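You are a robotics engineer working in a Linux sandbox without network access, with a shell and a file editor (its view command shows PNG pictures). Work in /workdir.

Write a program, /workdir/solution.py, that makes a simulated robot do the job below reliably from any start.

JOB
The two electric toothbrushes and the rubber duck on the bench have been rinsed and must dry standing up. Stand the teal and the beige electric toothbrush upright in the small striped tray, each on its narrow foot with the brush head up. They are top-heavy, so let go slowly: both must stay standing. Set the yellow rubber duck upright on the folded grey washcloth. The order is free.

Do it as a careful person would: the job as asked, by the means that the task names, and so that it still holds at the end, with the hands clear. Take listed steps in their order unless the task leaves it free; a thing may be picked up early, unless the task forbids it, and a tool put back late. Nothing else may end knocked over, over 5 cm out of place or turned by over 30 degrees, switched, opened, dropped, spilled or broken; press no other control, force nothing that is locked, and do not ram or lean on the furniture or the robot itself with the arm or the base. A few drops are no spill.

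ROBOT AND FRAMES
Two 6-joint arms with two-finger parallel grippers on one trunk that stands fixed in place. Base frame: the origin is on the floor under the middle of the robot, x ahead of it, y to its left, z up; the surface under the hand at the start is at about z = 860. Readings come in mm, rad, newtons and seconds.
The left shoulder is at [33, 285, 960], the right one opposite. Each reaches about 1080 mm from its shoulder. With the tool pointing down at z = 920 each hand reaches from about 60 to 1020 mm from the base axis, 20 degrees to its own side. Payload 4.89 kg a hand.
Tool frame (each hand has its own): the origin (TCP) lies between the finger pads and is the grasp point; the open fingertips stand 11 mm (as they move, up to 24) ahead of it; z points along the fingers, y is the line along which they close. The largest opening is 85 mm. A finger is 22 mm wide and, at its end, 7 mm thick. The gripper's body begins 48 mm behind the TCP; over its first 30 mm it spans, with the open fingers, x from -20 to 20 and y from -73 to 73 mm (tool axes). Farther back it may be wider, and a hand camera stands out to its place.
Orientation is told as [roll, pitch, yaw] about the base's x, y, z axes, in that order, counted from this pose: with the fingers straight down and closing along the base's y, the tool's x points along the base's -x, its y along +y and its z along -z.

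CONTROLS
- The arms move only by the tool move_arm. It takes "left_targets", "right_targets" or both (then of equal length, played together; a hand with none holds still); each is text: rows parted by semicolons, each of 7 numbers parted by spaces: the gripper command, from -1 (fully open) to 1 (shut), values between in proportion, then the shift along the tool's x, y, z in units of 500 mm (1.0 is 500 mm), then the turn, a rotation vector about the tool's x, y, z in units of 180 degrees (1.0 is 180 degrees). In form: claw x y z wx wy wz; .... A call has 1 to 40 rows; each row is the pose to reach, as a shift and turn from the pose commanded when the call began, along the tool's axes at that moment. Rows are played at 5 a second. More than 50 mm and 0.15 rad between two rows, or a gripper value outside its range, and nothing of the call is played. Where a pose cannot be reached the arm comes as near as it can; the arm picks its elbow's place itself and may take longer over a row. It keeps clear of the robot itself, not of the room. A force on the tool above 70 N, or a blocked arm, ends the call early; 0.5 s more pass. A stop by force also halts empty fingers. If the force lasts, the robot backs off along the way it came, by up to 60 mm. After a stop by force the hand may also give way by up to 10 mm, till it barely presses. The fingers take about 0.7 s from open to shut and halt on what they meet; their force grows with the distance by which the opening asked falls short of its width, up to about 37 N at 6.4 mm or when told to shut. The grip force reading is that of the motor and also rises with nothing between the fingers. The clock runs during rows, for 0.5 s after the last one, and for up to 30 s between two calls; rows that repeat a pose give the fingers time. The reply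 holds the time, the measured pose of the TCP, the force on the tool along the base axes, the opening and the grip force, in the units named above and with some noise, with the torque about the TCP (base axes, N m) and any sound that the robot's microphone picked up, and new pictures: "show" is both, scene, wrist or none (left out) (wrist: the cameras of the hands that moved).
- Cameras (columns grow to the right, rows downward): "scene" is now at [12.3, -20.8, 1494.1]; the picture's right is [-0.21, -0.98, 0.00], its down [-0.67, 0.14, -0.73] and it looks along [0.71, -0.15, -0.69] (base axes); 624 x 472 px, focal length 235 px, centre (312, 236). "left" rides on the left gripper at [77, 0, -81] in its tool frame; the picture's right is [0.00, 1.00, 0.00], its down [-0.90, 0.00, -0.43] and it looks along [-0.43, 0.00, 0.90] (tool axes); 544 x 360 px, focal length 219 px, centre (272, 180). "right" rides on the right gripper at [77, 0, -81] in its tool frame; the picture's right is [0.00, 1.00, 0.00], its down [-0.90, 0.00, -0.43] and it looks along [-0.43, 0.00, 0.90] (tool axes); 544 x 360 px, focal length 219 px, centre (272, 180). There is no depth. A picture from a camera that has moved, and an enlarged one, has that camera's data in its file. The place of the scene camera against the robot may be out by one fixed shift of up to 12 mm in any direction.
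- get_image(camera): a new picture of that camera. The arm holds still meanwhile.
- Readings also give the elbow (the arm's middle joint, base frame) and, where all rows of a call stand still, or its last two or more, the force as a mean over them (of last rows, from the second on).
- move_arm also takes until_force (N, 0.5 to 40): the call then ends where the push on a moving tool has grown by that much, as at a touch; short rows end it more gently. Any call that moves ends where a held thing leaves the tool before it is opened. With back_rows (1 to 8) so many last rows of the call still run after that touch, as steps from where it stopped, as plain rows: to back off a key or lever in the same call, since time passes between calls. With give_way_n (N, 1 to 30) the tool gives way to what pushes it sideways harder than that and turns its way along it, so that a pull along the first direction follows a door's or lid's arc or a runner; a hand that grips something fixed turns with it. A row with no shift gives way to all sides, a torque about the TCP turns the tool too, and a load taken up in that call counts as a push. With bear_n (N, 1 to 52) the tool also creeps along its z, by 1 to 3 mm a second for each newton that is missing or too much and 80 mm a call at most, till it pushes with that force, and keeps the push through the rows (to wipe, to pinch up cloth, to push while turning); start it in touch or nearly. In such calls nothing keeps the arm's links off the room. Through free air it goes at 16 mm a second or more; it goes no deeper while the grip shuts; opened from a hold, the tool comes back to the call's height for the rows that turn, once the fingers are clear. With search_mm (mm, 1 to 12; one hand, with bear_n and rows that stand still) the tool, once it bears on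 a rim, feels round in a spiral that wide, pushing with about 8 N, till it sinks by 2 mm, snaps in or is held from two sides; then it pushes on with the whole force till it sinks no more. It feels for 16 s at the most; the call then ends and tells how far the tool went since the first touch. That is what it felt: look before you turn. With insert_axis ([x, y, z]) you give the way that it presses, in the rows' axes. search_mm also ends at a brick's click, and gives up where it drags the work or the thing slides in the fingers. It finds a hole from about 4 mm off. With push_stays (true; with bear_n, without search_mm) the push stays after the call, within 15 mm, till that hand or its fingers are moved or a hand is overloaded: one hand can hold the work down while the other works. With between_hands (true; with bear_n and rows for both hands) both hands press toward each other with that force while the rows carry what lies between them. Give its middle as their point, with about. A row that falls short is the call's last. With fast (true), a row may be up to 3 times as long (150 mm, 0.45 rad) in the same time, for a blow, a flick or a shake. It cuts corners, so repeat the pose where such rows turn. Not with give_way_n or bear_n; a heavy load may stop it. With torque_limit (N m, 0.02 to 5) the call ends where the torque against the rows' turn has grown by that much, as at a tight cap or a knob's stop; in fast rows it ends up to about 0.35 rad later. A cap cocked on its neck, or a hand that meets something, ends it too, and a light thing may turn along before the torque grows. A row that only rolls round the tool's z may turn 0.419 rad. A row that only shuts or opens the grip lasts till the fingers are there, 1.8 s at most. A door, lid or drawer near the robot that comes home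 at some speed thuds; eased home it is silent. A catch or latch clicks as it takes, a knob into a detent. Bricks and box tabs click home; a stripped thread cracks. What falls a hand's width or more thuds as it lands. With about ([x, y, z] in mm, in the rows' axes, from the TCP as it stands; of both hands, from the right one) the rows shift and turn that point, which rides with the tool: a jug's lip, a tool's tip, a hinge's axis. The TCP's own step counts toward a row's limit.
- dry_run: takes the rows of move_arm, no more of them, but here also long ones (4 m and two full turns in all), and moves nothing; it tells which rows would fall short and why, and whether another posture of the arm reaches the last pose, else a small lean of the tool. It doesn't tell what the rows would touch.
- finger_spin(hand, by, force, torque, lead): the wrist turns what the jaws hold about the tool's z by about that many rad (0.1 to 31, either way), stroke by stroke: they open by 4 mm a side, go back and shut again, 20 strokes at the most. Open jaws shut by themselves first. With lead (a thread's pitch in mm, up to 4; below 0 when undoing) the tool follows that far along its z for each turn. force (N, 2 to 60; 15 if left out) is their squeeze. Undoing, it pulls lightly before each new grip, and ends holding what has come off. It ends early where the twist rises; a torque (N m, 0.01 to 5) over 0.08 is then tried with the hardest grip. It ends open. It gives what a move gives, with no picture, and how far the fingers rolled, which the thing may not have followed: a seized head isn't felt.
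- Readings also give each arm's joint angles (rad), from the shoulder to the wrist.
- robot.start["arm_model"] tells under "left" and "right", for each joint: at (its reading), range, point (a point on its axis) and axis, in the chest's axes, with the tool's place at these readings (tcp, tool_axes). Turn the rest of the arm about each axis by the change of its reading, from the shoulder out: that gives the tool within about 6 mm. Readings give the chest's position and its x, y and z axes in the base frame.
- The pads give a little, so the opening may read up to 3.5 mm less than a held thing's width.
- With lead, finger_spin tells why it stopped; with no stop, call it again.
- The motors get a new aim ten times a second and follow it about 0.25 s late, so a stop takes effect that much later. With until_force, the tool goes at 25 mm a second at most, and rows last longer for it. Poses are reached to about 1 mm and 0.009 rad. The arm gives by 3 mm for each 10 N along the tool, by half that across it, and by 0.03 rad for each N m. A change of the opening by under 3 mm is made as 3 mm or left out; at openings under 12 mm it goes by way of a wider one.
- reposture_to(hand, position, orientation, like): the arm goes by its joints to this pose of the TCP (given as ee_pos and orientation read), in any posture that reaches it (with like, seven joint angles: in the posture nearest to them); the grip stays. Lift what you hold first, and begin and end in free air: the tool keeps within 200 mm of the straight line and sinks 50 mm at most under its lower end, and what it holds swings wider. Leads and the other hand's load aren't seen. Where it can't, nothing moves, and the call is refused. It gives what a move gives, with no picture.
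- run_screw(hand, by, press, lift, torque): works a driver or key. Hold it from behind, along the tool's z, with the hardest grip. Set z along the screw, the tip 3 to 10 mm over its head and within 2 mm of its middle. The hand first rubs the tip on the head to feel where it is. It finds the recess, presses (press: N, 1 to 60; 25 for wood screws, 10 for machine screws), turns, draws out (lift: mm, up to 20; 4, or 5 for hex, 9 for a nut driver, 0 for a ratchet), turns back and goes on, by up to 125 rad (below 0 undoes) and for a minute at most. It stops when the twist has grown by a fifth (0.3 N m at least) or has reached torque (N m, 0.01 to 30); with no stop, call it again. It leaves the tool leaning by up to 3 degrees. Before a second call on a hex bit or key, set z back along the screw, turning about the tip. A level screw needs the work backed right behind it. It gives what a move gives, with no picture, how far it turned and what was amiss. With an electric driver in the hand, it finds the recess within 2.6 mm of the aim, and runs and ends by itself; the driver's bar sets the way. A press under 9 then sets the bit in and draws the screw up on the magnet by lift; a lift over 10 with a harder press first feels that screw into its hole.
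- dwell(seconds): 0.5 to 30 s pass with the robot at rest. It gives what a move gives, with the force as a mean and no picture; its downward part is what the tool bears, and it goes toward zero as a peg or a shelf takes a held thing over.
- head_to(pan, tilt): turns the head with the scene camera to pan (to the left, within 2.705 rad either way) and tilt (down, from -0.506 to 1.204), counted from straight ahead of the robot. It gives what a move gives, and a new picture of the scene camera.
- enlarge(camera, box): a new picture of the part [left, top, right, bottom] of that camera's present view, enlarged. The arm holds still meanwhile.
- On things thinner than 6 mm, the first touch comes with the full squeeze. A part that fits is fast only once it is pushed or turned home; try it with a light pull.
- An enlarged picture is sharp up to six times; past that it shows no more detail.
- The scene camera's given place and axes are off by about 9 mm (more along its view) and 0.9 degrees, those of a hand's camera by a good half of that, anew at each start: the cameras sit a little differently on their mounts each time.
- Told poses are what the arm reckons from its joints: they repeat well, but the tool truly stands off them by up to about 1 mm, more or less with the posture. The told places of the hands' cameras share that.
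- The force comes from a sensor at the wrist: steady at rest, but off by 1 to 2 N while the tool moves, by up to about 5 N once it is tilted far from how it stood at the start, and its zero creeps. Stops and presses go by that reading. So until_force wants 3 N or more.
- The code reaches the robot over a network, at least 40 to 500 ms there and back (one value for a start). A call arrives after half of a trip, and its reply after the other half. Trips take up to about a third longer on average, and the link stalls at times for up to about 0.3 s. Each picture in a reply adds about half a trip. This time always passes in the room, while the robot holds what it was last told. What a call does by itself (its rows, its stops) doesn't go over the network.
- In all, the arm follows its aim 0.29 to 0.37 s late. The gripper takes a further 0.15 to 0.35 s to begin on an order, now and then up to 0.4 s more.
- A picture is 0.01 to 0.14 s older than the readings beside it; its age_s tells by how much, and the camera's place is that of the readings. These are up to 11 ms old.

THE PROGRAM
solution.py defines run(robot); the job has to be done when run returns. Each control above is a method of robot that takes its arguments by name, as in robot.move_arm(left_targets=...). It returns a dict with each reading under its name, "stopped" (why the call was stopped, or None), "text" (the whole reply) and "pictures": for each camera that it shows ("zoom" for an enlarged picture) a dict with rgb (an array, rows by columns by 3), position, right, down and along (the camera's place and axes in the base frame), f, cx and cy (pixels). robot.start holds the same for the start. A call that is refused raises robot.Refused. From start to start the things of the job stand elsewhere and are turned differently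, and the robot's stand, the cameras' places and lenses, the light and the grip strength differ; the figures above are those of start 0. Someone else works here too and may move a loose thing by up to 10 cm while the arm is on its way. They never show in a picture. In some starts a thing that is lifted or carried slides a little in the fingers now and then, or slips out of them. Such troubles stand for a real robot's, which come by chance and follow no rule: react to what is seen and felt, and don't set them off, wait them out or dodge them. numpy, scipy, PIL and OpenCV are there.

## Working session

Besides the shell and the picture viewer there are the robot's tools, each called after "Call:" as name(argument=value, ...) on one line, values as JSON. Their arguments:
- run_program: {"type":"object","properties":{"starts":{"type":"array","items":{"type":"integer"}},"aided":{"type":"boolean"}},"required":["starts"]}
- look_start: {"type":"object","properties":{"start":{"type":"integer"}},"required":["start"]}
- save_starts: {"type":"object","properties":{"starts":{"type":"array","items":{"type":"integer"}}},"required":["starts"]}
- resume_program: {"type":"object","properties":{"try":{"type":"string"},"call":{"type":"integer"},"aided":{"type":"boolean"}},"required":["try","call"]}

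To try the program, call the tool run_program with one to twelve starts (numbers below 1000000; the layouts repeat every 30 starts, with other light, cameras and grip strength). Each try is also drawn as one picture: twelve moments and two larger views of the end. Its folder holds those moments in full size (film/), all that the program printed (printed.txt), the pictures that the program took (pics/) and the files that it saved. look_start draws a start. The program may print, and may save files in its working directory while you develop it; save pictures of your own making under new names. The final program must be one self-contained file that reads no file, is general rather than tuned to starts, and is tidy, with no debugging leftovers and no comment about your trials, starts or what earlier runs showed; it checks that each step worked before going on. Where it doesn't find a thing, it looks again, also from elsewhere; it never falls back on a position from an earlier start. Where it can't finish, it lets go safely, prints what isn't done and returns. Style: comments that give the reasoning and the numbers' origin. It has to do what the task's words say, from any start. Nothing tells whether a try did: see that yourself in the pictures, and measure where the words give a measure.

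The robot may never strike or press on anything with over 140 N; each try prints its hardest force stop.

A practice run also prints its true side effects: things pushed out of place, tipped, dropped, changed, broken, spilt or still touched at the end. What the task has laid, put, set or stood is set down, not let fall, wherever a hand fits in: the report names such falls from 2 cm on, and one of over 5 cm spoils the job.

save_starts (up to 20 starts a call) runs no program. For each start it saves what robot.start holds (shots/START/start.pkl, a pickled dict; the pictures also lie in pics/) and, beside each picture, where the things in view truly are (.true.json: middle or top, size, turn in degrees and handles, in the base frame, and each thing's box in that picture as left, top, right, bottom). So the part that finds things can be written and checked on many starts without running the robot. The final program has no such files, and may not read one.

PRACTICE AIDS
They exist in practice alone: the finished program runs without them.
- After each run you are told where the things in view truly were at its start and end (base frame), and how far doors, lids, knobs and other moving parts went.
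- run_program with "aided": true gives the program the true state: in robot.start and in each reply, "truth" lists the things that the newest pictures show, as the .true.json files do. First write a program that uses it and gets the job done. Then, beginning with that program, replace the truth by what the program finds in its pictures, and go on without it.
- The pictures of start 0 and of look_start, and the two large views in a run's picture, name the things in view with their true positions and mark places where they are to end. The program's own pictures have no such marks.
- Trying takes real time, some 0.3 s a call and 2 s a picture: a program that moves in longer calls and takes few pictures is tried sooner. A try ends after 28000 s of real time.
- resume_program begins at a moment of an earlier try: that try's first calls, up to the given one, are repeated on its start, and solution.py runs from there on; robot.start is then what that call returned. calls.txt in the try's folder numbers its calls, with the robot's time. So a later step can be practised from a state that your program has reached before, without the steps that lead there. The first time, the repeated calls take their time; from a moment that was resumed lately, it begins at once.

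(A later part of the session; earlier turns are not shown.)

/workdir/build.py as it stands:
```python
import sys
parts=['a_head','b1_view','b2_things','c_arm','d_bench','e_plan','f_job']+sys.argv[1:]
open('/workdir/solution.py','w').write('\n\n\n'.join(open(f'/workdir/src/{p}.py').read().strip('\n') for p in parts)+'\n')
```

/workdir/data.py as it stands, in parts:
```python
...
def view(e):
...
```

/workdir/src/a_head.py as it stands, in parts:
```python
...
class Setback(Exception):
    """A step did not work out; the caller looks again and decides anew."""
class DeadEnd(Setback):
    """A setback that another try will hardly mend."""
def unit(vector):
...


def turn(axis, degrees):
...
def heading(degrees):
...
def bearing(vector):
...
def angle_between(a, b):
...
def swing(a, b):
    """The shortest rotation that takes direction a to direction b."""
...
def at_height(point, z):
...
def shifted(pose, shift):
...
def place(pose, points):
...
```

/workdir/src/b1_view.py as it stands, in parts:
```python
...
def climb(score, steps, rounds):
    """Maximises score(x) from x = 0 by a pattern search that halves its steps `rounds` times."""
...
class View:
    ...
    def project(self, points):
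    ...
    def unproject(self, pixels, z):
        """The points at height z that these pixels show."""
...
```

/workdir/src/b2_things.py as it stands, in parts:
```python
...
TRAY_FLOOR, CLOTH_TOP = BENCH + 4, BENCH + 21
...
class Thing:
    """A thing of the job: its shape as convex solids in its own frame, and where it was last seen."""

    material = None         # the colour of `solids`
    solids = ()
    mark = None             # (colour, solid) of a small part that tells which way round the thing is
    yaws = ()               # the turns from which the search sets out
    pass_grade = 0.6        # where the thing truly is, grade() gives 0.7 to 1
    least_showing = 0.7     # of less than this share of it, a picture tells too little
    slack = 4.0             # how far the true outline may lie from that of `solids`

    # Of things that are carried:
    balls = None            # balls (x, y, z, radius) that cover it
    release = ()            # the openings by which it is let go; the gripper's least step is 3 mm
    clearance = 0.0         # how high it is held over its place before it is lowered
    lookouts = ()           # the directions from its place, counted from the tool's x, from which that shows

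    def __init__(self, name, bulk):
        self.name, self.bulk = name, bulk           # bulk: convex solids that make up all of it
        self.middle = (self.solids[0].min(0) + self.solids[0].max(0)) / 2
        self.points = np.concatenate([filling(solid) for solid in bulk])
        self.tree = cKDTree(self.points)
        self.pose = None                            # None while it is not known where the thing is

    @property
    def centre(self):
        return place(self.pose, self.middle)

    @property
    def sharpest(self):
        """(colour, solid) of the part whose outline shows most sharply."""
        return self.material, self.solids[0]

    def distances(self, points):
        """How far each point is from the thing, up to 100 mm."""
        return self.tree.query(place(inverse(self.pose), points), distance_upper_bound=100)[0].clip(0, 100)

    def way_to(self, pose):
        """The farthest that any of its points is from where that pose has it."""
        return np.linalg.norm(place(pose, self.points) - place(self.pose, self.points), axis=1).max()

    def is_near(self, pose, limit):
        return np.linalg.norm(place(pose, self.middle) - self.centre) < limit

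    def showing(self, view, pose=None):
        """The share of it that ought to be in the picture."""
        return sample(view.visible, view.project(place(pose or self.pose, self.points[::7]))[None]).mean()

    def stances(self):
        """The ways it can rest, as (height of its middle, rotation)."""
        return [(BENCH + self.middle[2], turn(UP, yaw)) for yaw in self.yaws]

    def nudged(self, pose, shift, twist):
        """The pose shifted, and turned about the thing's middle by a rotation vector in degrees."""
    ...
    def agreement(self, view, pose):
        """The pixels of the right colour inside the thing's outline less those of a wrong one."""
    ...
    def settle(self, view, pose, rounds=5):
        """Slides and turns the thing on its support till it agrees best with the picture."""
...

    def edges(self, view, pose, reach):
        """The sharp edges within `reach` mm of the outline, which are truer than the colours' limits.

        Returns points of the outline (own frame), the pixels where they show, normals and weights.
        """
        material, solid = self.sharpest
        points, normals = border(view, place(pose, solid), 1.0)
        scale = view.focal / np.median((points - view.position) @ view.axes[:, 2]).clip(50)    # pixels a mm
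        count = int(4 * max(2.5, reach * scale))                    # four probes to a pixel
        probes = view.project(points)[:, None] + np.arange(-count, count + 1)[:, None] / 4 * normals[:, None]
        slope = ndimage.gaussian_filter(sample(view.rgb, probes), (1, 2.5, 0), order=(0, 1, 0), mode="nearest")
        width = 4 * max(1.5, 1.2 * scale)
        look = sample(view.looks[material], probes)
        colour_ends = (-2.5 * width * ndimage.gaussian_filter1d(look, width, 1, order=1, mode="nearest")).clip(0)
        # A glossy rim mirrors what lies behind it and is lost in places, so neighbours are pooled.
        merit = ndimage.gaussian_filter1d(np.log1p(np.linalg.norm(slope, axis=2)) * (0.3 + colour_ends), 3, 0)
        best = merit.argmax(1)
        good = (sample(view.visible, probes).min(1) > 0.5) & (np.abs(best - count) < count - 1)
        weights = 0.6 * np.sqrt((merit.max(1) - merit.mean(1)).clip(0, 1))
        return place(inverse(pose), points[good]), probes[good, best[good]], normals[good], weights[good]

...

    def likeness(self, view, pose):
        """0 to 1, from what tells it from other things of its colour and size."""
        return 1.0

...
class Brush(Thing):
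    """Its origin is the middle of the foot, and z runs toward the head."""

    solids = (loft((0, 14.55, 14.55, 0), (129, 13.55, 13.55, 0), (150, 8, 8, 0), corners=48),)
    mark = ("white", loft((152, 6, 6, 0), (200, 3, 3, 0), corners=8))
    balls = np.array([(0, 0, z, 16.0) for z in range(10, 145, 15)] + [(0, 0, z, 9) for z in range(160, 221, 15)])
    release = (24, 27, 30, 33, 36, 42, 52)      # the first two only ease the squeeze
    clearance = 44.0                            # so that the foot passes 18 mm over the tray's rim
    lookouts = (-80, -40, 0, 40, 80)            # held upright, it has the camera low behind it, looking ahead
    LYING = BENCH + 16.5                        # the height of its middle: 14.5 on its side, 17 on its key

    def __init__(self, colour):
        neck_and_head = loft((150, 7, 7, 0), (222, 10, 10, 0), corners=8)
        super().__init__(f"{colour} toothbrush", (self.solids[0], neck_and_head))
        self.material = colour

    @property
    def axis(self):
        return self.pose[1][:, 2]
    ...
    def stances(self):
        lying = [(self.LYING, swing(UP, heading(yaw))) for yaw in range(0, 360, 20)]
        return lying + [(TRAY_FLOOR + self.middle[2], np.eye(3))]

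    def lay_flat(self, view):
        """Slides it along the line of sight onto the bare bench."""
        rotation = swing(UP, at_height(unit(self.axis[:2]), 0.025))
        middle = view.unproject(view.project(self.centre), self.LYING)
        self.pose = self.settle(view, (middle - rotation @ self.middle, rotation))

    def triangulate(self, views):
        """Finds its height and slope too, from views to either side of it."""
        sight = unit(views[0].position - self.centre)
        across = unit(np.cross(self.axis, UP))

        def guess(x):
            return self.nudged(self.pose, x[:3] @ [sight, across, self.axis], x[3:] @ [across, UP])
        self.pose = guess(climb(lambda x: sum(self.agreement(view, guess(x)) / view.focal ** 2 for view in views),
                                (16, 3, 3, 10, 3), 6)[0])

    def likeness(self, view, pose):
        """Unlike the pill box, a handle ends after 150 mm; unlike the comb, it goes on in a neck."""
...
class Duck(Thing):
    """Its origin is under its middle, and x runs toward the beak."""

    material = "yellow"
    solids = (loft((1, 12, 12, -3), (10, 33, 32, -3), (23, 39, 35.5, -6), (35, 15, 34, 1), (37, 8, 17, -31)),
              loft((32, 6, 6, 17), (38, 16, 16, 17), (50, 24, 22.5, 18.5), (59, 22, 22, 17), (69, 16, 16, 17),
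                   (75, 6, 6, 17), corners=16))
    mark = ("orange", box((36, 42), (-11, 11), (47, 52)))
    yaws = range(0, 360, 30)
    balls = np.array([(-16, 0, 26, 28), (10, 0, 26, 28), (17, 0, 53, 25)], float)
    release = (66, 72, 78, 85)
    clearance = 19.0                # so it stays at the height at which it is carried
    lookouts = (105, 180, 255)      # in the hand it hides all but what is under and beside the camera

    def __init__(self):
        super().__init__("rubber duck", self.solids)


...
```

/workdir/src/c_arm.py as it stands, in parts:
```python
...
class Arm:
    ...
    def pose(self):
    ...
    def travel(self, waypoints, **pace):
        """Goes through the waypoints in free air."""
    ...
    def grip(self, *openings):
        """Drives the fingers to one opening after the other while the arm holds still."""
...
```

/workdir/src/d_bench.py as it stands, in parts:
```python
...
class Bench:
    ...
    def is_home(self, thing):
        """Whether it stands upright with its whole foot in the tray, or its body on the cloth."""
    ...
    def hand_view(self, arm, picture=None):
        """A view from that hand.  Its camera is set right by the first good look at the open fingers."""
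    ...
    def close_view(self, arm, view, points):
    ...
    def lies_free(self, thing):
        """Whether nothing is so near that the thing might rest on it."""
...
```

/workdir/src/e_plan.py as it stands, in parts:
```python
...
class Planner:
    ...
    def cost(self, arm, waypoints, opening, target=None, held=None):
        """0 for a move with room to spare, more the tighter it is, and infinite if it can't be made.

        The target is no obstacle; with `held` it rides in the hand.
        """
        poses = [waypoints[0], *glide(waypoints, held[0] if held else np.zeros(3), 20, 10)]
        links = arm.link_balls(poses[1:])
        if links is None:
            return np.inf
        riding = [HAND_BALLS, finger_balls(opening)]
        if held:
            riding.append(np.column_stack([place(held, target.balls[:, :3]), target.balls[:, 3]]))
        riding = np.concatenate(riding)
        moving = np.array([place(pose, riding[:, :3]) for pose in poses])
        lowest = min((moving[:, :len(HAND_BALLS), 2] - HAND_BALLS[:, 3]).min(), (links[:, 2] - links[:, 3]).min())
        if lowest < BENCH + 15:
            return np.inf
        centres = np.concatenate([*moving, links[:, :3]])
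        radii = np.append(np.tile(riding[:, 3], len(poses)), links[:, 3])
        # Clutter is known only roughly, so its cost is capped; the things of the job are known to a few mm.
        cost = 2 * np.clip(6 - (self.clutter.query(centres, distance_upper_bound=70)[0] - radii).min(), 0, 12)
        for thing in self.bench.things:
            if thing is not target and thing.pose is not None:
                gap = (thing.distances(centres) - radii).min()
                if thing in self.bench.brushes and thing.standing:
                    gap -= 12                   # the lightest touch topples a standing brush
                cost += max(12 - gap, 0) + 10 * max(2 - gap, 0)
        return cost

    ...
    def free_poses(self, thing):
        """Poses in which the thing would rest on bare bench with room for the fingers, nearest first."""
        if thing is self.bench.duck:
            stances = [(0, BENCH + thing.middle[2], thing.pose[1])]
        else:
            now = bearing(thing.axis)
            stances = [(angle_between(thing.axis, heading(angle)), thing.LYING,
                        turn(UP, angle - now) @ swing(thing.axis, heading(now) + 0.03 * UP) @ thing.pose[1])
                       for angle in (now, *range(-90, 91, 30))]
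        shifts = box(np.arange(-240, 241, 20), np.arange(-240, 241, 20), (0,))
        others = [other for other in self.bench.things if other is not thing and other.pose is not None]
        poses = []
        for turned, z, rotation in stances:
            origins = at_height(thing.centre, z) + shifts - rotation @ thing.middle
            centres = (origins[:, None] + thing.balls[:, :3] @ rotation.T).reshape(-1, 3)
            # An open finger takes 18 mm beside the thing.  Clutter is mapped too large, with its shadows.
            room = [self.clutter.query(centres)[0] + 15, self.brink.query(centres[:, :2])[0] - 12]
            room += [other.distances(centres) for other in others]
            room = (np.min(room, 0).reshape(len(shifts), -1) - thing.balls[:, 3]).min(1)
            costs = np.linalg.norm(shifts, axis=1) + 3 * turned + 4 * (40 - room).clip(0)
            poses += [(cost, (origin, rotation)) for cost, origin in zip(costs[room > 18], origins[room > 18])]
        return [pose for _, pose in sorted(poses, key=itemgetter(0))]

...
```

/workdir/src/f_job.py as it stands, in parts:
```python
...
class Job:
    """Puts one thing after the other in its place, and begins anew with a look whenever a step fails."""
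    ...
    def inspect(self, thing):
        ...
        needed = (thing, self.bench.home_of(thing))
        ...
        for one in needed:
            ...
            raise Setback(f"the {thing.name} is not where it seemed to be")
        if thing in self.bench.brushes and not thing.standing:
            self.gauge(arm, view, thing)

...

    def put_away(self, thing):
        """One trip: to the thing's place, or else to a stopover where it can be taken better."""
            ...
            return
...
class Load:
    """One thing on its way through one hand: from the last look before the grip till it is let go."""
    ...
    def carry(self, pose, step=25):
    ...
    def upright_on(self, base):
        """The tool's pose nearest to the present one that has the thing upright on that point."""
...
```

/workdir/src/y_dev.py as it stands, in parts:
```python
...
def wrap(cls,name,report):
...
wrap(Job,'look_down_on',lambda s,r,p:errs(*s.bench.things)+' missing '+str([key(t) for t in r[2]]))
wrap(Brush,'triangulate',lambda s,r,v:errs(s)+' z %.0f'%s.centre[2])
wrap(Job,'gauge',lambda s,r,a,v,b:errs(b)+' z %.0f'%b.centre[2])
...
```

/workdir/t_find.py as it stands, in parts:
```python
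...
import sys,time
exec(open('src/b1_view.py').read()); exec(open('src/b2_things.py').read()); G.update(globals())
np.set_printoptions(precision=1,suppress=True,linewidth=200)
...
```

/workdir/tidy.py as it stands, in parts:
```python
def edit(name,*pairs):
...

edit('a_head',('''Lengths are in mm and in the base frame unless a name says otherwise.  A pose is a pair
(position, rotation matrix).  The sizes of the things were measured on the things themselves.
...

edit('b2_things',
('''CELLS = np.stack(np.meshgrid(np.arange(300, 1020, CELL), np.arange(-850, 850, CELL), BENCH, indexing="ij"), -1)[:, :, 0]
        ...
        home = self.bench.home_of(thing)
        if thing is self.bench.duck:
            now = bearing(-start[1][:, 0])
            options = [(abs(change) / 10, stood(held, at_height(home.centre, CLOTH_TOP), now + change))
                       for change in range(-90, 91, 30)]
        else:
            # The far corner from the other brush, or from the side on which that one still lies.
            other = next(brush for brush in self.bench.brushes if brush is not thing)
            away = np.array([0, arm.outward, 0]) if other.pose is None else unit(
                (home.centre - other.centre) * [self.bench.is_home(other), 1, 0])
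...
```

View /workdir/v/a.png

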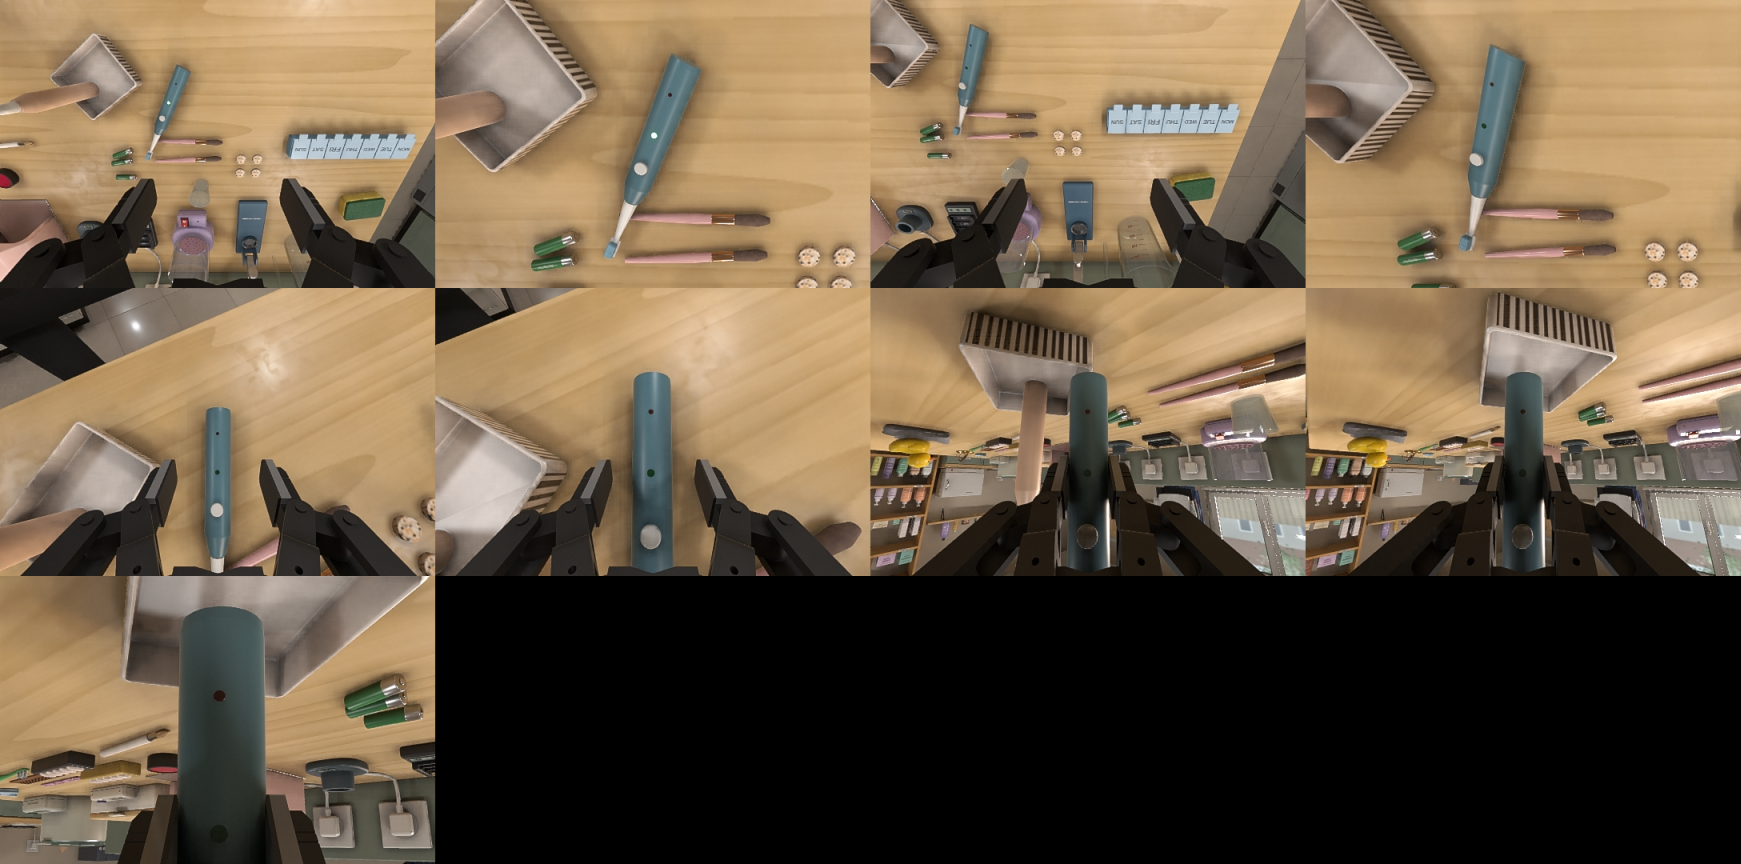

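```bash
cd /workdir && python3 - <<'E'
exec(open('tidy.py').read().split("edit('a_head'")[0])
s=open('src/b2_things.py').read()
a=s.index("    @property\n    def axis(self):"); b=s.index("    def stances(self):\n        lying")
s=s[:a]+s[b:]
a=s.index("    def lay_flat(self, view):"); b=s.index('    def likeness(self, view, pose):\n        """Unlike the pill')
s=s[:a]+'''    def levelled(self, degrees):
        now = bearing(self.axis)        # lying on its key, it rises toward the head by 1 in 40
        return turn(UP, degrees - now) @ swing(self.axis, heading(now) + 0.025 * UP) @ self.pose[1]

'''+s[b:]
open('src/b2_things.py','w').write(s)
edit('b2_things',
('''    @property
    def sharpest(self):''','''    @property
    def axis(self):
        return self.pose[1][:, self.longest]

    @property
    def on_end(self):
        return self.axis[2] > 0.7

    @property
    def resting(self):
        """The height of its middle when it lies on the bare bench."""
        return BENCH + self.middle[2]

    @property
    def sharpest(self):'''),
('''    yaws = ()               # the turns''','''    longest = 0             # which of its axes runs along its length
    yaws = ()               # the turns'''),
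('''        return [(BENCH + self.middle[2], turn(UP, yaw)) for yaw in self.yaws]
''','''        return [(self.resting, turn(UP, yaw)) for yaw in self.yaws]

    def levelled(self, degrees):
        """Its rotation when it lies on the bare bench and points that way."""
        return turn(UP, degrees)
'''),
('''    def edges(self, view, pose, reach):''','''    def lay_flat(self, view):
        """Slides it along the line of sight onto the bare bench."""
        rotation = self.levelled(bearing(self.axis))
        middle = view.unproject(view.project(self.centre), self.resting)
        self.pose = self.settle(view, (middle - rotation @ self.middle, rotation))

    def triangulate(self, views):
        """Finds its height too, and its slope if it can have one, from views to either side of it."""
        sight = unit(views[0].position - self.centre)
        across = unit(np.cross(self.axis, UP))

        def guess(x):
            return self.nudged(self.pose, x[:3] @ [sight, across, self.axis], x[3:] @ [across, UP])
        self.pose = guess(climb(lambda x: sum(self.agreement(view, guess(x)) / view.focal ** 2 for view in views),
                                (16, 3, 3, 0 if self.rights_itself else 10, 3), 6)[0])

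    def edges(self, view, pose, reach):'''),
('''    balls = None            # balls''','''    rights_itself = False
    balls = None            # balls'''),
('''    LYING = BENCH + 16.5                        # the height of its middle: 14.5 on its side, 17 on its key
''','''    longest = 2
    resting = BENCH + 16.5                      # 14.5 on its side, 17 on its key
'''),
("(self.LYING, swing(UP, heading(yaw)))","(self.resting, swing(UP, heading(yaw)))"),
('''    yaws = range(0, 360, 30)
''','''    yaws = range(0, 360, 30)
    rights_itself = True
'''))
edit('e_plan',
("if thing in self.bench.brushes and thing.standing:","if thing.on_end:"),
('''        if thing is self.bench.duck:
            stances = [(0, BENCH + thing.middle[2], thing.pose[1])]
        else:
            now = bearing(thing.axis)
            stances = [(angle_between(thing.axis, heading(angle)), thing.LYING,
                        turn(UP, angle - now) @ swing(thing.axis, heading(now) + 0.03 * UP) @ thing.pose[1])
                       for angle in (now, *range(-90, 91, 30))]
''',''),
('''        for turned, z, rotation in stances:
            origins = at_height(thing.centre, z) + shifts - rotation @ thing.middle
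''','''        for angle in (bearing(thing.axis), *range(-90, 91, 30)):
            rotation, turned = thing.levelled(angle), angle_between(thing.axis, heading(angle))
            origins = at_height(thing.centre, thing.resting) + shifts - rotation @ thing.middle
'''))
j=open('src/f_job.py').read()
a=j.index("        if thing in self.bench.brushes and not thing.standing:"); b=j.index("    def put_away")
j=j[:a]+'''        if not (self.bench.is_home(thing) or thing.on_end):
            self.gauge(arm, view, thing)

    def gauge(self, arm, view, thing):
        """Finds exactly how the thing lies.  If it may rest on something, that takes a second point of view."""
        def close_up(view):
            around = thing.points[:, None] + box((-20, 20), (-20, 20), (-20, 20))
            return self.bench.close_view(arm, view, place(thing.pose, around.reshape(-1, 3)))

        first = close_up(view)
        thing.lay_flat(first)
        if self.bench.lies_free(thing):
            return
        # From 140 mm apart and 330 mm over it, each mm by which the views differ is 2.4 mm of height.
        asides = [shifted(arm.aim, 140 * heading(bearing(thing.axis) + angle))
                  for angle in (90, -90, 50, -50, 130, -130)]
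        planner = self.planner
        arm.travel([min(asides, key=lambda aside: planner.cost(arm, [arm.aim, aside], arm.asked_opening))])
        thing.triangulate([first, close_up(self.bench.hand_view(arm))])
        if thing.centre[2] < thing.resting + 4:
            thing.lay_flat(first)

'''+j[b:]
open('src/f_job.py','w').write(j)
edit('y_dev',("wrap(Brush,'triangulate'","wrap(Thing,'triangulate'"))
E
grep -n "LYING\|\.standing" src/*.py | cut -c1-120
cat > src/z_duck.py <<'E'
def prelude(job,spy):
    import random
    rnd=random.Random(int(spy.start['left_ee_pos'][0]*10))
    state=dict(n=0)
    old=Load.set_down
    def set_down(self,base,view):
        if key(self.thing)=='duck' and state['n']<3:
            state['n']+=1; arm=self.arm; c=job.bench.cloth
            for _ in range(50):
                a=rnd.uniform(0,360); d=heading(a); d=d/max(abs(d[0])/55,abs(d[1])/49); d=d+unit(d)*rnd.uniform(-5,25)
                p=place(c.pose,d)
                if p[0]>560 and p[0]<c.centre[0]+30: break
            self.carry(self.upright_on(at_height(p,CLOTH_TOP+19))); arm.grip(85,85,85,85,85,85,85,85,85,85); arm.asked_opening=85; spy.get_image(camera=arm.side)
            log('DROP',d.round(),spy.W.get('duck')); raise Setback('staged drop')
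        old(self,base,view)
    Load.set_down=set_down
    job.bench.brushes_=job.bench.brushes
    oldp=Job.put_away
    def put_away(self,thing):
        if key(thing)!='duck': raise DeadEnd('skip')
        oldp(self,thing)
    Job.put_away=put_away
    globals()['print']=lambda *a:log('#',DEV['spy'].n,*a)
E
python3 build.py y_dev z_duck
```

```text
src/z_lean.py:7:        if self.thing in job.bench.brushes and self.thing.standing and leans:
```

Call:
run_program(starts=[15,75,76,78], aided=true)

```text
start 15: the program ran to its end; ended at 194 s after 168 calls; force stops 0; side effects: duck tipped; rubber duck was let fall 3 cm into its place; picture: runs/018_start15/film.png
truly, at the start (base frame, mm): electric toothbrush middle [754.0, -30.0, 877.0], turned 90.0 degrees; trinket tray top [627.0, 86.0, 864.0], turned 3.0 degrees; electric toothbrush middle [711.0, 285.0, 877.0], turned 90.0 degrees; rubber duck middle [681.0, -118.0, 898.0], turned -137.0 degrees; folded washcloth middle [710.0, -351.0, 870.0], turned -173.0 degrees; press-on nail stand middle [805.0, -300.0, 872.0], turned 90.0 degrees; striped tray middle [627.0, 86.0, 875.0], turned 3.0 degrees; gel brush middle [805.0, -138.0, 865.0], turned 96.0 degrees; makeup brush middle [795.0, 291.0, 866.0], turned 88.0 degrees; toothbrush head middle [822.0, 285.0, 880.0], turned 90.0 degrees; rechargeable battery middle [805.0, 130.0, 867.0], turned 110.0 degrees; toothbrush middle [805.0, -500.0, 868.0], turned 92.0 degrees; press-on nail stand middle [885.0, -300.0, 872.0], turned 90.0 degrees; makeup brush middle [845.0, 291.0, 866.0], turned 93.0 degrees; rechargeable battery middle [850.0, 130.0, 867.0], turned 100.0 degrees; gel polish pot middle [895.0, -180.0, 869.0],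 turned 90.0 degrees
truly, at the end (base frame, mm): electric toothbrush middle [754.0, -30.0, 877.0], turned 90.0 degrees; trinket tray top [627.0, 86.0, 864.0], turned 3.0 degrees; electric toothbrush middle [711.0, 285.0, 877.0], turned 90.0 degrees; rubber duck middle [621.0, -385.0, 900.0], turned -151.0 degrees; folded washcloth middle [710.0, -351.0, 870.0], turned -173.0 degrees
truly, parts that move: nail lamp key slides from 0 (shut) to 2 (open) mm: -0 at the start, -0 to -0 on the way, -0 at the end; nails drawer slides from 0 (shut) to 285 (open) mm: 0 at the start, 0 to 0 on the way, 0 at the end; dental drawer slides from 0 (shut) to 285 (open) mm: 0 at the start, 0 to 0 on the way, 0 at the end; toothbrush power key slides from 0 (shut) to 2 (open) mm: 0.2 at the start, 0.2 to 0.2 on the way, 0.2 at the end; uv start key slides from 0 (shut) to 2 (open) mm: -0 at the start, -0 to -0 on the way, -0 at the end; uv sanitizer lid turns from 0 (shut) to 105 (open) degrees: -0 at the start, -0 to -0 on the way, -0 at the end

start 75: the program ran to its end; ended at 239 s after 152 calls; force stops 0; side effects: duck tipped; picture: runs/018_start75/film.png
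truly, at the start (base frame, mm): electric toothbrush middle [754.0, -30.0, 877.0], turned 90.0 degrees; trinket tray top [627.0, 86.0, 864.0], turned 3.0 degrees; electric toothbrush middle [711.0, 285.0, 877.0], turned 90.0 degrees; rubber duck middle [681.0, -118.0, 898.0], turned -137.0 degrees; folded washcloth middle [710.0, -351.0, 870.0], turned -173.0 degrees; striped tray middle [627.0, 86.0, 875.0], turned 3.0 degrees; makeup brush middle [795.0, 291.0, 866.0], turned 88.0 degrees; toothbrush head middle [822.0, 285.0, 880.0], turned 90.0 degrees; rechargeable battery middle [805.0, 130.0, 867.0], turned 110.0 degrees; makeup brush middle [845.0, 291.0, 866.0], turned 93.0 degrees; rechargeable battery middle [850.0, 130.0, 867.0], turned 100.0 degrees; fizzy tablet middle [845.0, 420.0, 863.0], turned 90.0 degrees; press-on nail stand middle [805.0, -300.0, 872.0], turned 90.0 degrees; gel brush middle [805.0, -138.0, 865.0], turned 96.0 degrees; fizzy tablet middle [845.0, 460.0, 863.0], turned 90.0 degrees; sunday lid middle [799.0, 547.0, 888.0], turned to -0.0 degrees (shut 0.0, open 120.0)
truly, at the end (base frame, mm): electric toothbrush middle [754.0, -30.0, 877.0], turned 90.0 degrees; trinket tray top [627.0, 86.0, 864.0], turned 3.0 degrees; electric toothbrush middle [711.0, 285.0, 877.0], turned 90.0 degrees; rubber duck middle [683.0, -442.0, 900.0], turned -94.0 degrees; folded washcloth middle [711.0, -344.0, 870.0], turned -175.0 degrees
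truly, parts that move: sunday lid turns from 0 (shut) to 120 (open) degrees: -0 at the start, -0 to -0 on the way, -0 at the end; nail lamp key slides from 0 (shut) to 2 (open) mm: -0 at the start, -0 to -0 on the way, -0 at the end; nails drawer slides from 0 (shut) to 285 (open) mm: 0 at the start, 0 to 0 on the way, 0 at the end; toothbrush power key slides from 0 (shut) to 2 (open) mm: 0.2 at the start, 0.2 to 0.2 on the way, 0.2 at the end; dental drawer slides from 0 (shut) to 285 (open) mm: 0 at the start, 0 to 0 on the way, 0 at the end; uv sanitizer lid turns from 0 (shut) to 105 (open) degrees: -0 at the start, -0 to -0 on the way, -0 at the end; uv start key slides from 0 (shut) to 2 (open) mm: -0 at the start, -0 to -0 on the way, -0 at the end; ultrasonic cleaner lid turns from 0 (shut) to 105 (open) degrees: -0 at the start, -0 to -0 on the way, -0 at the end

start 76: the program ran to its end; ended at 249 s after 205 calls; force stops 0; side effects: duck tipped; picture: runs/018_start76/film.png
truly, at the start (base frame, mm): electric toothbrush middle [704.0, -80.0, 877.0], turned 90.0 degrees; trinket tray top [632.0, 68.0, 864.0], turned -92.0 degrees; electric toothbrush middle [661.0, 235.0, 877.0], turned 90.0 degrees; rubber duck middle [545.0, -100.0, 898.0], turned 158.0 degrees; folded washcloth middle [598.0, -567.0, 870.0], turned -70.0 degrees; striped tray middle [632.0, 68.0, 875.0], turned -92.0 degrees; press-on nail stand middle [755.0, -350.0, 872.0], turned 90.0 degrees; rechargeable battery middle [755.0, 80.0, 867.0], turned 110.0 degrees; makeup brush middle [745.0, 241.0, 866.0], turned 88.0 degrees; toothbrush head middle [772.0, 235.0, 880.0], turned 90.0 degrees; press-on nail stand middle [835.0, -350.0, 872.0],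 turned 90.0 degrees; gel brush middle [755.0, -188.0, 865.0], turned 96.0 degrees; toothbrush middle [755.0, -550.0, 868.0], turned 92.0 degrees; rechargeable battery middle [800.0, 80.0, 867.0], turned 100.0 degrees; makeup brush middle [795.0, 241.0, 866.0], turned 93.0 degrees; gel polish pot middle [845.0, -230.0, 869.0], turned 90.0 degrees
truly, at the end (base frame, mm): electric toothbrush middle [704.0, -80.0, 877.0], turned 90.0 degrees; trinket tray top [632.0, 68.0, 864.0], turned -92.0 degrees; electric toothbrush middle [661.0, 235.0, 877.0], turned 90.0 degrees; rubber duck middle [543.0, -488.0, 900.0], turned 150.0 degrees; folded washcloth middle [598.0, -567.0, 870.0], turned -70.0 degrees
truly, parts that move: nail lamp key slides from 0 (shut) to 2 (open) mm: -0 at the start, -0 to -0 on the way, -0 at the end; nails drawer slides from 0 (shut) to 285 (open) mm: 0 at the start, 0 to 0 on the way, 0 at the end; dental drawer slides from 0 (shut) to 285 (open) mm: 0 at the start, 0 to 0 on the way, 0 at the end; brush washer switch turns from -8 (shut) to 8 (open) degrees: -8 at the start, -8 to -8 on the way, -8 at the end; uv start key slides from 0 (shut) to 2 (open) mm: -0 at the start, -0 to -0 on the way, -0 at the end; ultrasonic start key slides from 0 (shut) to 2 (open) mm: -0 at the start, -0 to -0 on the way, -0 at the end; ultrasonic cleaner lid turns from 0 (shut) to 105 (open) degrees: -0 at the start, -0 to -0 on the way, -0 at the end; uv sanitizer lid turns from 0 (shut) to 105 (open) degrees: -0 at the start, -0 to -0 on the way, -0 at the end

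start 78: the program ran to its end; ended at 293 s after 166 calls; force stops 0; side effects: none; picture: runs/018_start78/film.png
truly, at the start (base frame, mm): electric toothbrush middle [754.0, -30.0, 877.0], turned 90.0 degrees; trinket tray top [590.0, 110.0, 864.0], turned -161.0 degrees; electric toothbrush middle [711.0, 285.0, 877.0], turned 90.0 degrees; rubber duck middle [560.0, -57.0, 898.0], turned -7.0 degrees; folded washcloth middle [554.0, -493.0, 870.0], turned 158.0 degrees; striped tray middle [590.0, 110.0, 875.0], turned -161.0 degrees; press-on nail stand middle [805.0, -300.0, 872.0], turned 90.0 degrees; toothbrush middle [805.0, -500.0, 868.0], turned 92.0 degrees; rechargeable battery middle [805.0, 131.0, 867.0], turned 110.0 degrees; press-on nail stand middle [885.0, -300.0, 872.0], turned 90.0 degrees; makeup brush middle [795.0, 292.0, 866.0], turned 88.0 degrees; gel brush middle [805.0, -137.0, 865.0], turned 96.0 degrees; toothbrush head middle [822.0, 285.0, 880.0], turned 90.0 degrees; comb middle [860.0, -500.0, 862.0], turned 92.0 degrees; rechargeable battery middle [850.0, 131.0, 867.0], turned 100.0 degrees; makeup brush middle [845.0, 292.0, 866.0], turned 93.0 degrees
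truly, at the end (base frame, mm): electric toothbrush middle [754.0, -30.0, 877.0], turned 90.0 degrees; trinket tray top [590.0, 110.0, 864.0], turned -161.0 degrees; electric toothbrush middle [711.0, 285.0, 877.0], turned 90.0 degrees; rubber duck middle [552.0, -488.0, 919.0], turned -28.0 degrees; folded washcloth middle [554.0, -494.0, 870.0], turned 158.0 degrees
truly, parts that move: nails drawer slides from 0 (shut) to 285 (open) mm: 0 at the start, 0 to 0 on the way, 0 at the end; dental drawer slides from 0 (shut) to 285 (open) mm: 0 at the start, 0 to 0 on the way, 0 at the end
```

```bash
cd /workdir && for s in 15 75 76 78; do echo == $s; grep -v -E "survey|look_down|still_there|skip|^start|toothbrush" runs/018_start$s/log.txt | cut -c1-130; done
```

```text
== 15
8 J.gauge 0.1s duck [-4 2 -0] 1 z 879
   # 15 STOP stopped in row 3 (right hand): the held thing left the tool; the commanded pose is now the
# 17 Setback: stopped in row 3 (right hand): the held thing left the tool.
24 J.gauge 0.1s duck [-4 2 -0] 3 z 879
31 L.take 0.1s right cost 15 lean 90 open 85.0 s 25 opening 68.0
DROP [-51.  32.   0.] (array([ 652., -323.,  919.]), -136.0, 0)
# 39 Setback: staged drop.
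49 T.triangulate 0.1s duck [-4 1 4] 2 z 904
49 J.gauge 0.2s duck [-4 1 4] 2 z 904
56 L.take 0.1s right cost 13 lean 90 open 85.0 s 25 opening 67.5
DROP [-65. -20.   0.] (array([ 621., -385.,  900.]), -151.0, 41)
# 64 Setback: staged drop.
74 T.triangulate 0.0s duck [-1 2 3] 169 z 884
74 J.gauge 0.2s duck [-1 2 3] 169 z 884
# 77 Setback: the rubber duck is not where it was.
# 89 Setback: the rubber duck is not where it seemed to be.
# 95 Setback: the rubber duck is not where it seemed to be.
105 T.triangulate 0.1s duck [-1 2 3] 170 z 884
105 J.gauge 0.2s duck [-1 2 3] 170 z 884
# 108 Setback: the rubber duck is not where it was.
# 114 Setback: the rubber duck is not where it seemed to be.
# 126 Setback: the rubber duck is not where it seemed to be.
136 T.triangulate 0.1s duck [-1 2 2] 170 z 884
136 J.gauge 0.2s duck [-1 2 2] 170 z 884
# 139 Setback: the rubber duck is not where it was.
149 T.triangulate 0.0s duck [-1 2 3] 168 z 885
149 J.gauge 0.2s duck [-1 2 3] 168 z 885
# 152 Setback: the rubber duck is not where it was.
# 158 Setback: the rubber duck is not where it seemed to be.
# 168 Not done: the rubber duck does not stand on the washcloth.
END t 193.6 {'beige': (array([754., -30., 877.]), 88), 'teal': (array([711., 285., 877.]), 88), 'tray': (array([627.,  86., 875.])
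== 75
8 J.gauge 0.1s duck [ 2 -1 -0] -1 z 879
15 L.take 0.1s right cost 15 lean 90 open 85.0 s 25 opening 68.0
DROP [  3. -56.   0.] (array([ 685., -447.,  899.]), -87.0, 51)
# 23 Setback: staged drop.
# 29 Setback: the rubber duck is not where it seemed to be.
# 35 Setback: the rubber duck is not where it seemed to be.
# 41 Setback: the rubber duck is not where it seemed to be.
# 53 Setback: the rubber duck is not where it seemed to be.
63 T.triangulate 0.1s duck [ 4 0 20] -11 z 900
63 J.gauge 0.2s duck [ 4 0 20] -11 z 900
# 66 Setback: the rubber duck is not where it was.
# 72 Setback: the rubber duck is not where it seemed to be.
82 T.triangulate 0.1s duck [ 3 -0 21] -12 z 901
82 J.gauge 0.2s duck [ 3 -0 21] -12 z 901
# 85 Setback: the rubber duck is not where it was.
101 T.triangulate 0.1s duck [ 3 0 20] -11 z 900
101 J.gauge 0.2s duck [ 3 0 20] -11 z 900
# 109 Setback: the fingers shut to 56 mm, which is not the rubber duck.
# 120 Setback: the rubber duck is not where it seemed to be.
# 131 Setback: the rubber duck is not where it seemed to be.
# 142 Setback: the rubber duck is not where it seemed to be.
# 152 Not done: the rubber duck does not stand on the washcloth.
END t 238.0 {'beige': (array([754., -30., 877.]), 88), 'teal': (array([711., 285., 877.]), 88), 'tray': (array([627.,  86., 875.])
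== 76
8 J.gauge 0.1s duck [-0 -1 -0] -0 z 879
15 L.take 0.1s right cost 12 lean 90 open 85.0 s 25 opening 67.9
DROP [-72.  14.   0.] (array([ 612., -657.,  904.]), 135.0, 39)
# 23 Setback: staged drop.
38 T.triangulate 0.1s duck [-1 1 -1] 109 z 885
38 J.gauge 0.2s duck [-1 1 -1] 109 z 885
45 L.take 0.1s right cost 15 lean 90 open 85.0 s 25 opening 59.1
DROP [56. 15.  0.] (array([ 560., -516.,  924.]), 145.0, 18)
# 53 Setback: staged drop.
63 T.triangulate 0.0s duck [-1 -3 1] 8 z 883
63 J.gauge 0.2s duck [-1 -2 -2] -1 z 879
# 66 Setback: the rubber duck is not where it was.
76 T.triangulate 0.0s duck [-1 -3 1] 8 z 882
76 J.gauge 0.2s duck [-0 -2 -2] -1 z 879
# 79 Setback: the rubber duck is not where it was.
95 T.triangulate 0.0s duck [-1 -3 -0] 8 z 881
95 J.gauge 0.2s duck [-0 -1 -2] -1 z 879
# 98 Setback: the rubber duck is not where it was.
108 T.triangulate 0.1s duck [-2 -4 1] 8 z 882
108 J.gauge 0.2s duck [-1 -2 -2] -1 z 879
# 111 Setback: the rubber duck is not where it was.
121 T.triangulate 0.1s duck [-1 -3 1] 8 z 883
121 J.gauge 0.2s duck [-1 -2 -2] -1 z 879
# 124 Setback: the rubber duck is not where it was.
134 T.triangulate 0.0s duck [-1 -3 0] 8 z 882
134 J.gauge 0.2s duck [-0 -2 -2] -0 z 879
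# 137 Setback: the rubber duck is not where it was.
153 T.triangulate 0.0s duck [-1 -3 0] 7 z 882
153 J.gauge 0.2s duck [-0 -2 -2] -1 z 879
# 156 Setback: the rubber duck is not where it was.
166 T.triangulate 0.0s duck [-1 -3 0] 8 z 882
166 J.gauge 0.2s duck [ 0 -2 -2] -0 z 879
# 169 Setback: the rubber duck is not where it was.
179 T.triangulate 0.0s duck [-1 -3 1] 8 z 882
179 J.gauge 0.2s duck [ 0 -2 -2] -0 z 879
# 182 Setback: the rubber duck is not where it was.
192 T.triangulate 0.0s duck [-1 -3 0] 7 z 882
192 J.gauge 0.2s duck [-0 -2 -2] -0 z 879
# 195 Setback: the rubber duck is not where it was.
# 205 Not done: the rubber duck does not stand on the washcloth.
END t 248.8 {'beige': (array([704., -80., 877.]), 88), 'teal': (array([661., 235., 877.]), 88), 'tray': (array([632.,  68., 875.])
== 78
8 J.gauge 0.1s duck [-4 3 -0] -0 z 879
# 14 Setback: the rubber duck is not where it was.
21 J.gauge 0.1s duck [-4 3 -0] 0 z 879
28 L.take 0.1s right cost 12 lean 90 open 85.0 s 25 opening 67.5
DROP [ 1. 66.  0.] (array([ 585., -407.,  901.]), -13.0, 22)
# 36 Setback: staged drop.
46 T.triangulate 0.0s duck [-3 0 1] 23 z 884
46 J.gauge 0.2s duck [-3 0 1] 23 z 884
   # 53 STOP stopped in row 3 (right hand): the held thing left the tool; the commanded pose is now the
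# 55 Setback: stopped in row 3 (right hand): the held thing left the tool.
62 J.gauge 0.1s duck [-4 3 -0] 1 z 879
69 L.take 0.1s right cost 17 lean 90 open 85.0 s 25 opening 68.0
DROP [ 2. 56.  0.] (array([ 575., -421.,  913.]), -39.0, 24)
# 77 Setback: staged drop.
93 T.triangulate 0.1s duck [-5 0 4] 21 z 887
93 J.gauge 0.2s duck [-5 0 4] 21 z 887
   # 100 STOP stopped in row 3 (right hand): the held thing left the tool; the commanded pose is now the
# 102 Setback: stopped in row 3 (right hand): the held thing left the tool.
109 J.gauge 0.1s duck [-3 3 -0] -2 z 879
116 L.take 0.1s right cost 18 lean 90 open 85.0 s 25 opening 67.5
DROP [ 44. -49.   0.] (array([ 570., -547.,  919.]), -28.0, 0)
# 124 Setback: staged drop.
134 T.triangulate 0.1s duck [-3 1 4] -1 z 904
134 J.gauge 0.2s duck [-3 1 4] -1 z 904
141 L.take 0.1s right cost 11 lean 90 open 85.0 s 25 opening 67.5
148 L.let_go 0.0s [ 550.9 -488.5  883.3] heading -27
150 J.confirm 0.1s duck [-1 -1 2] 2
END t 290.7 {'beige': (array([754., -30., 877.]), 88), 'teal': (array([711., 285., 877.]), 88), 'tray': (array([590., 110., 875.])
```

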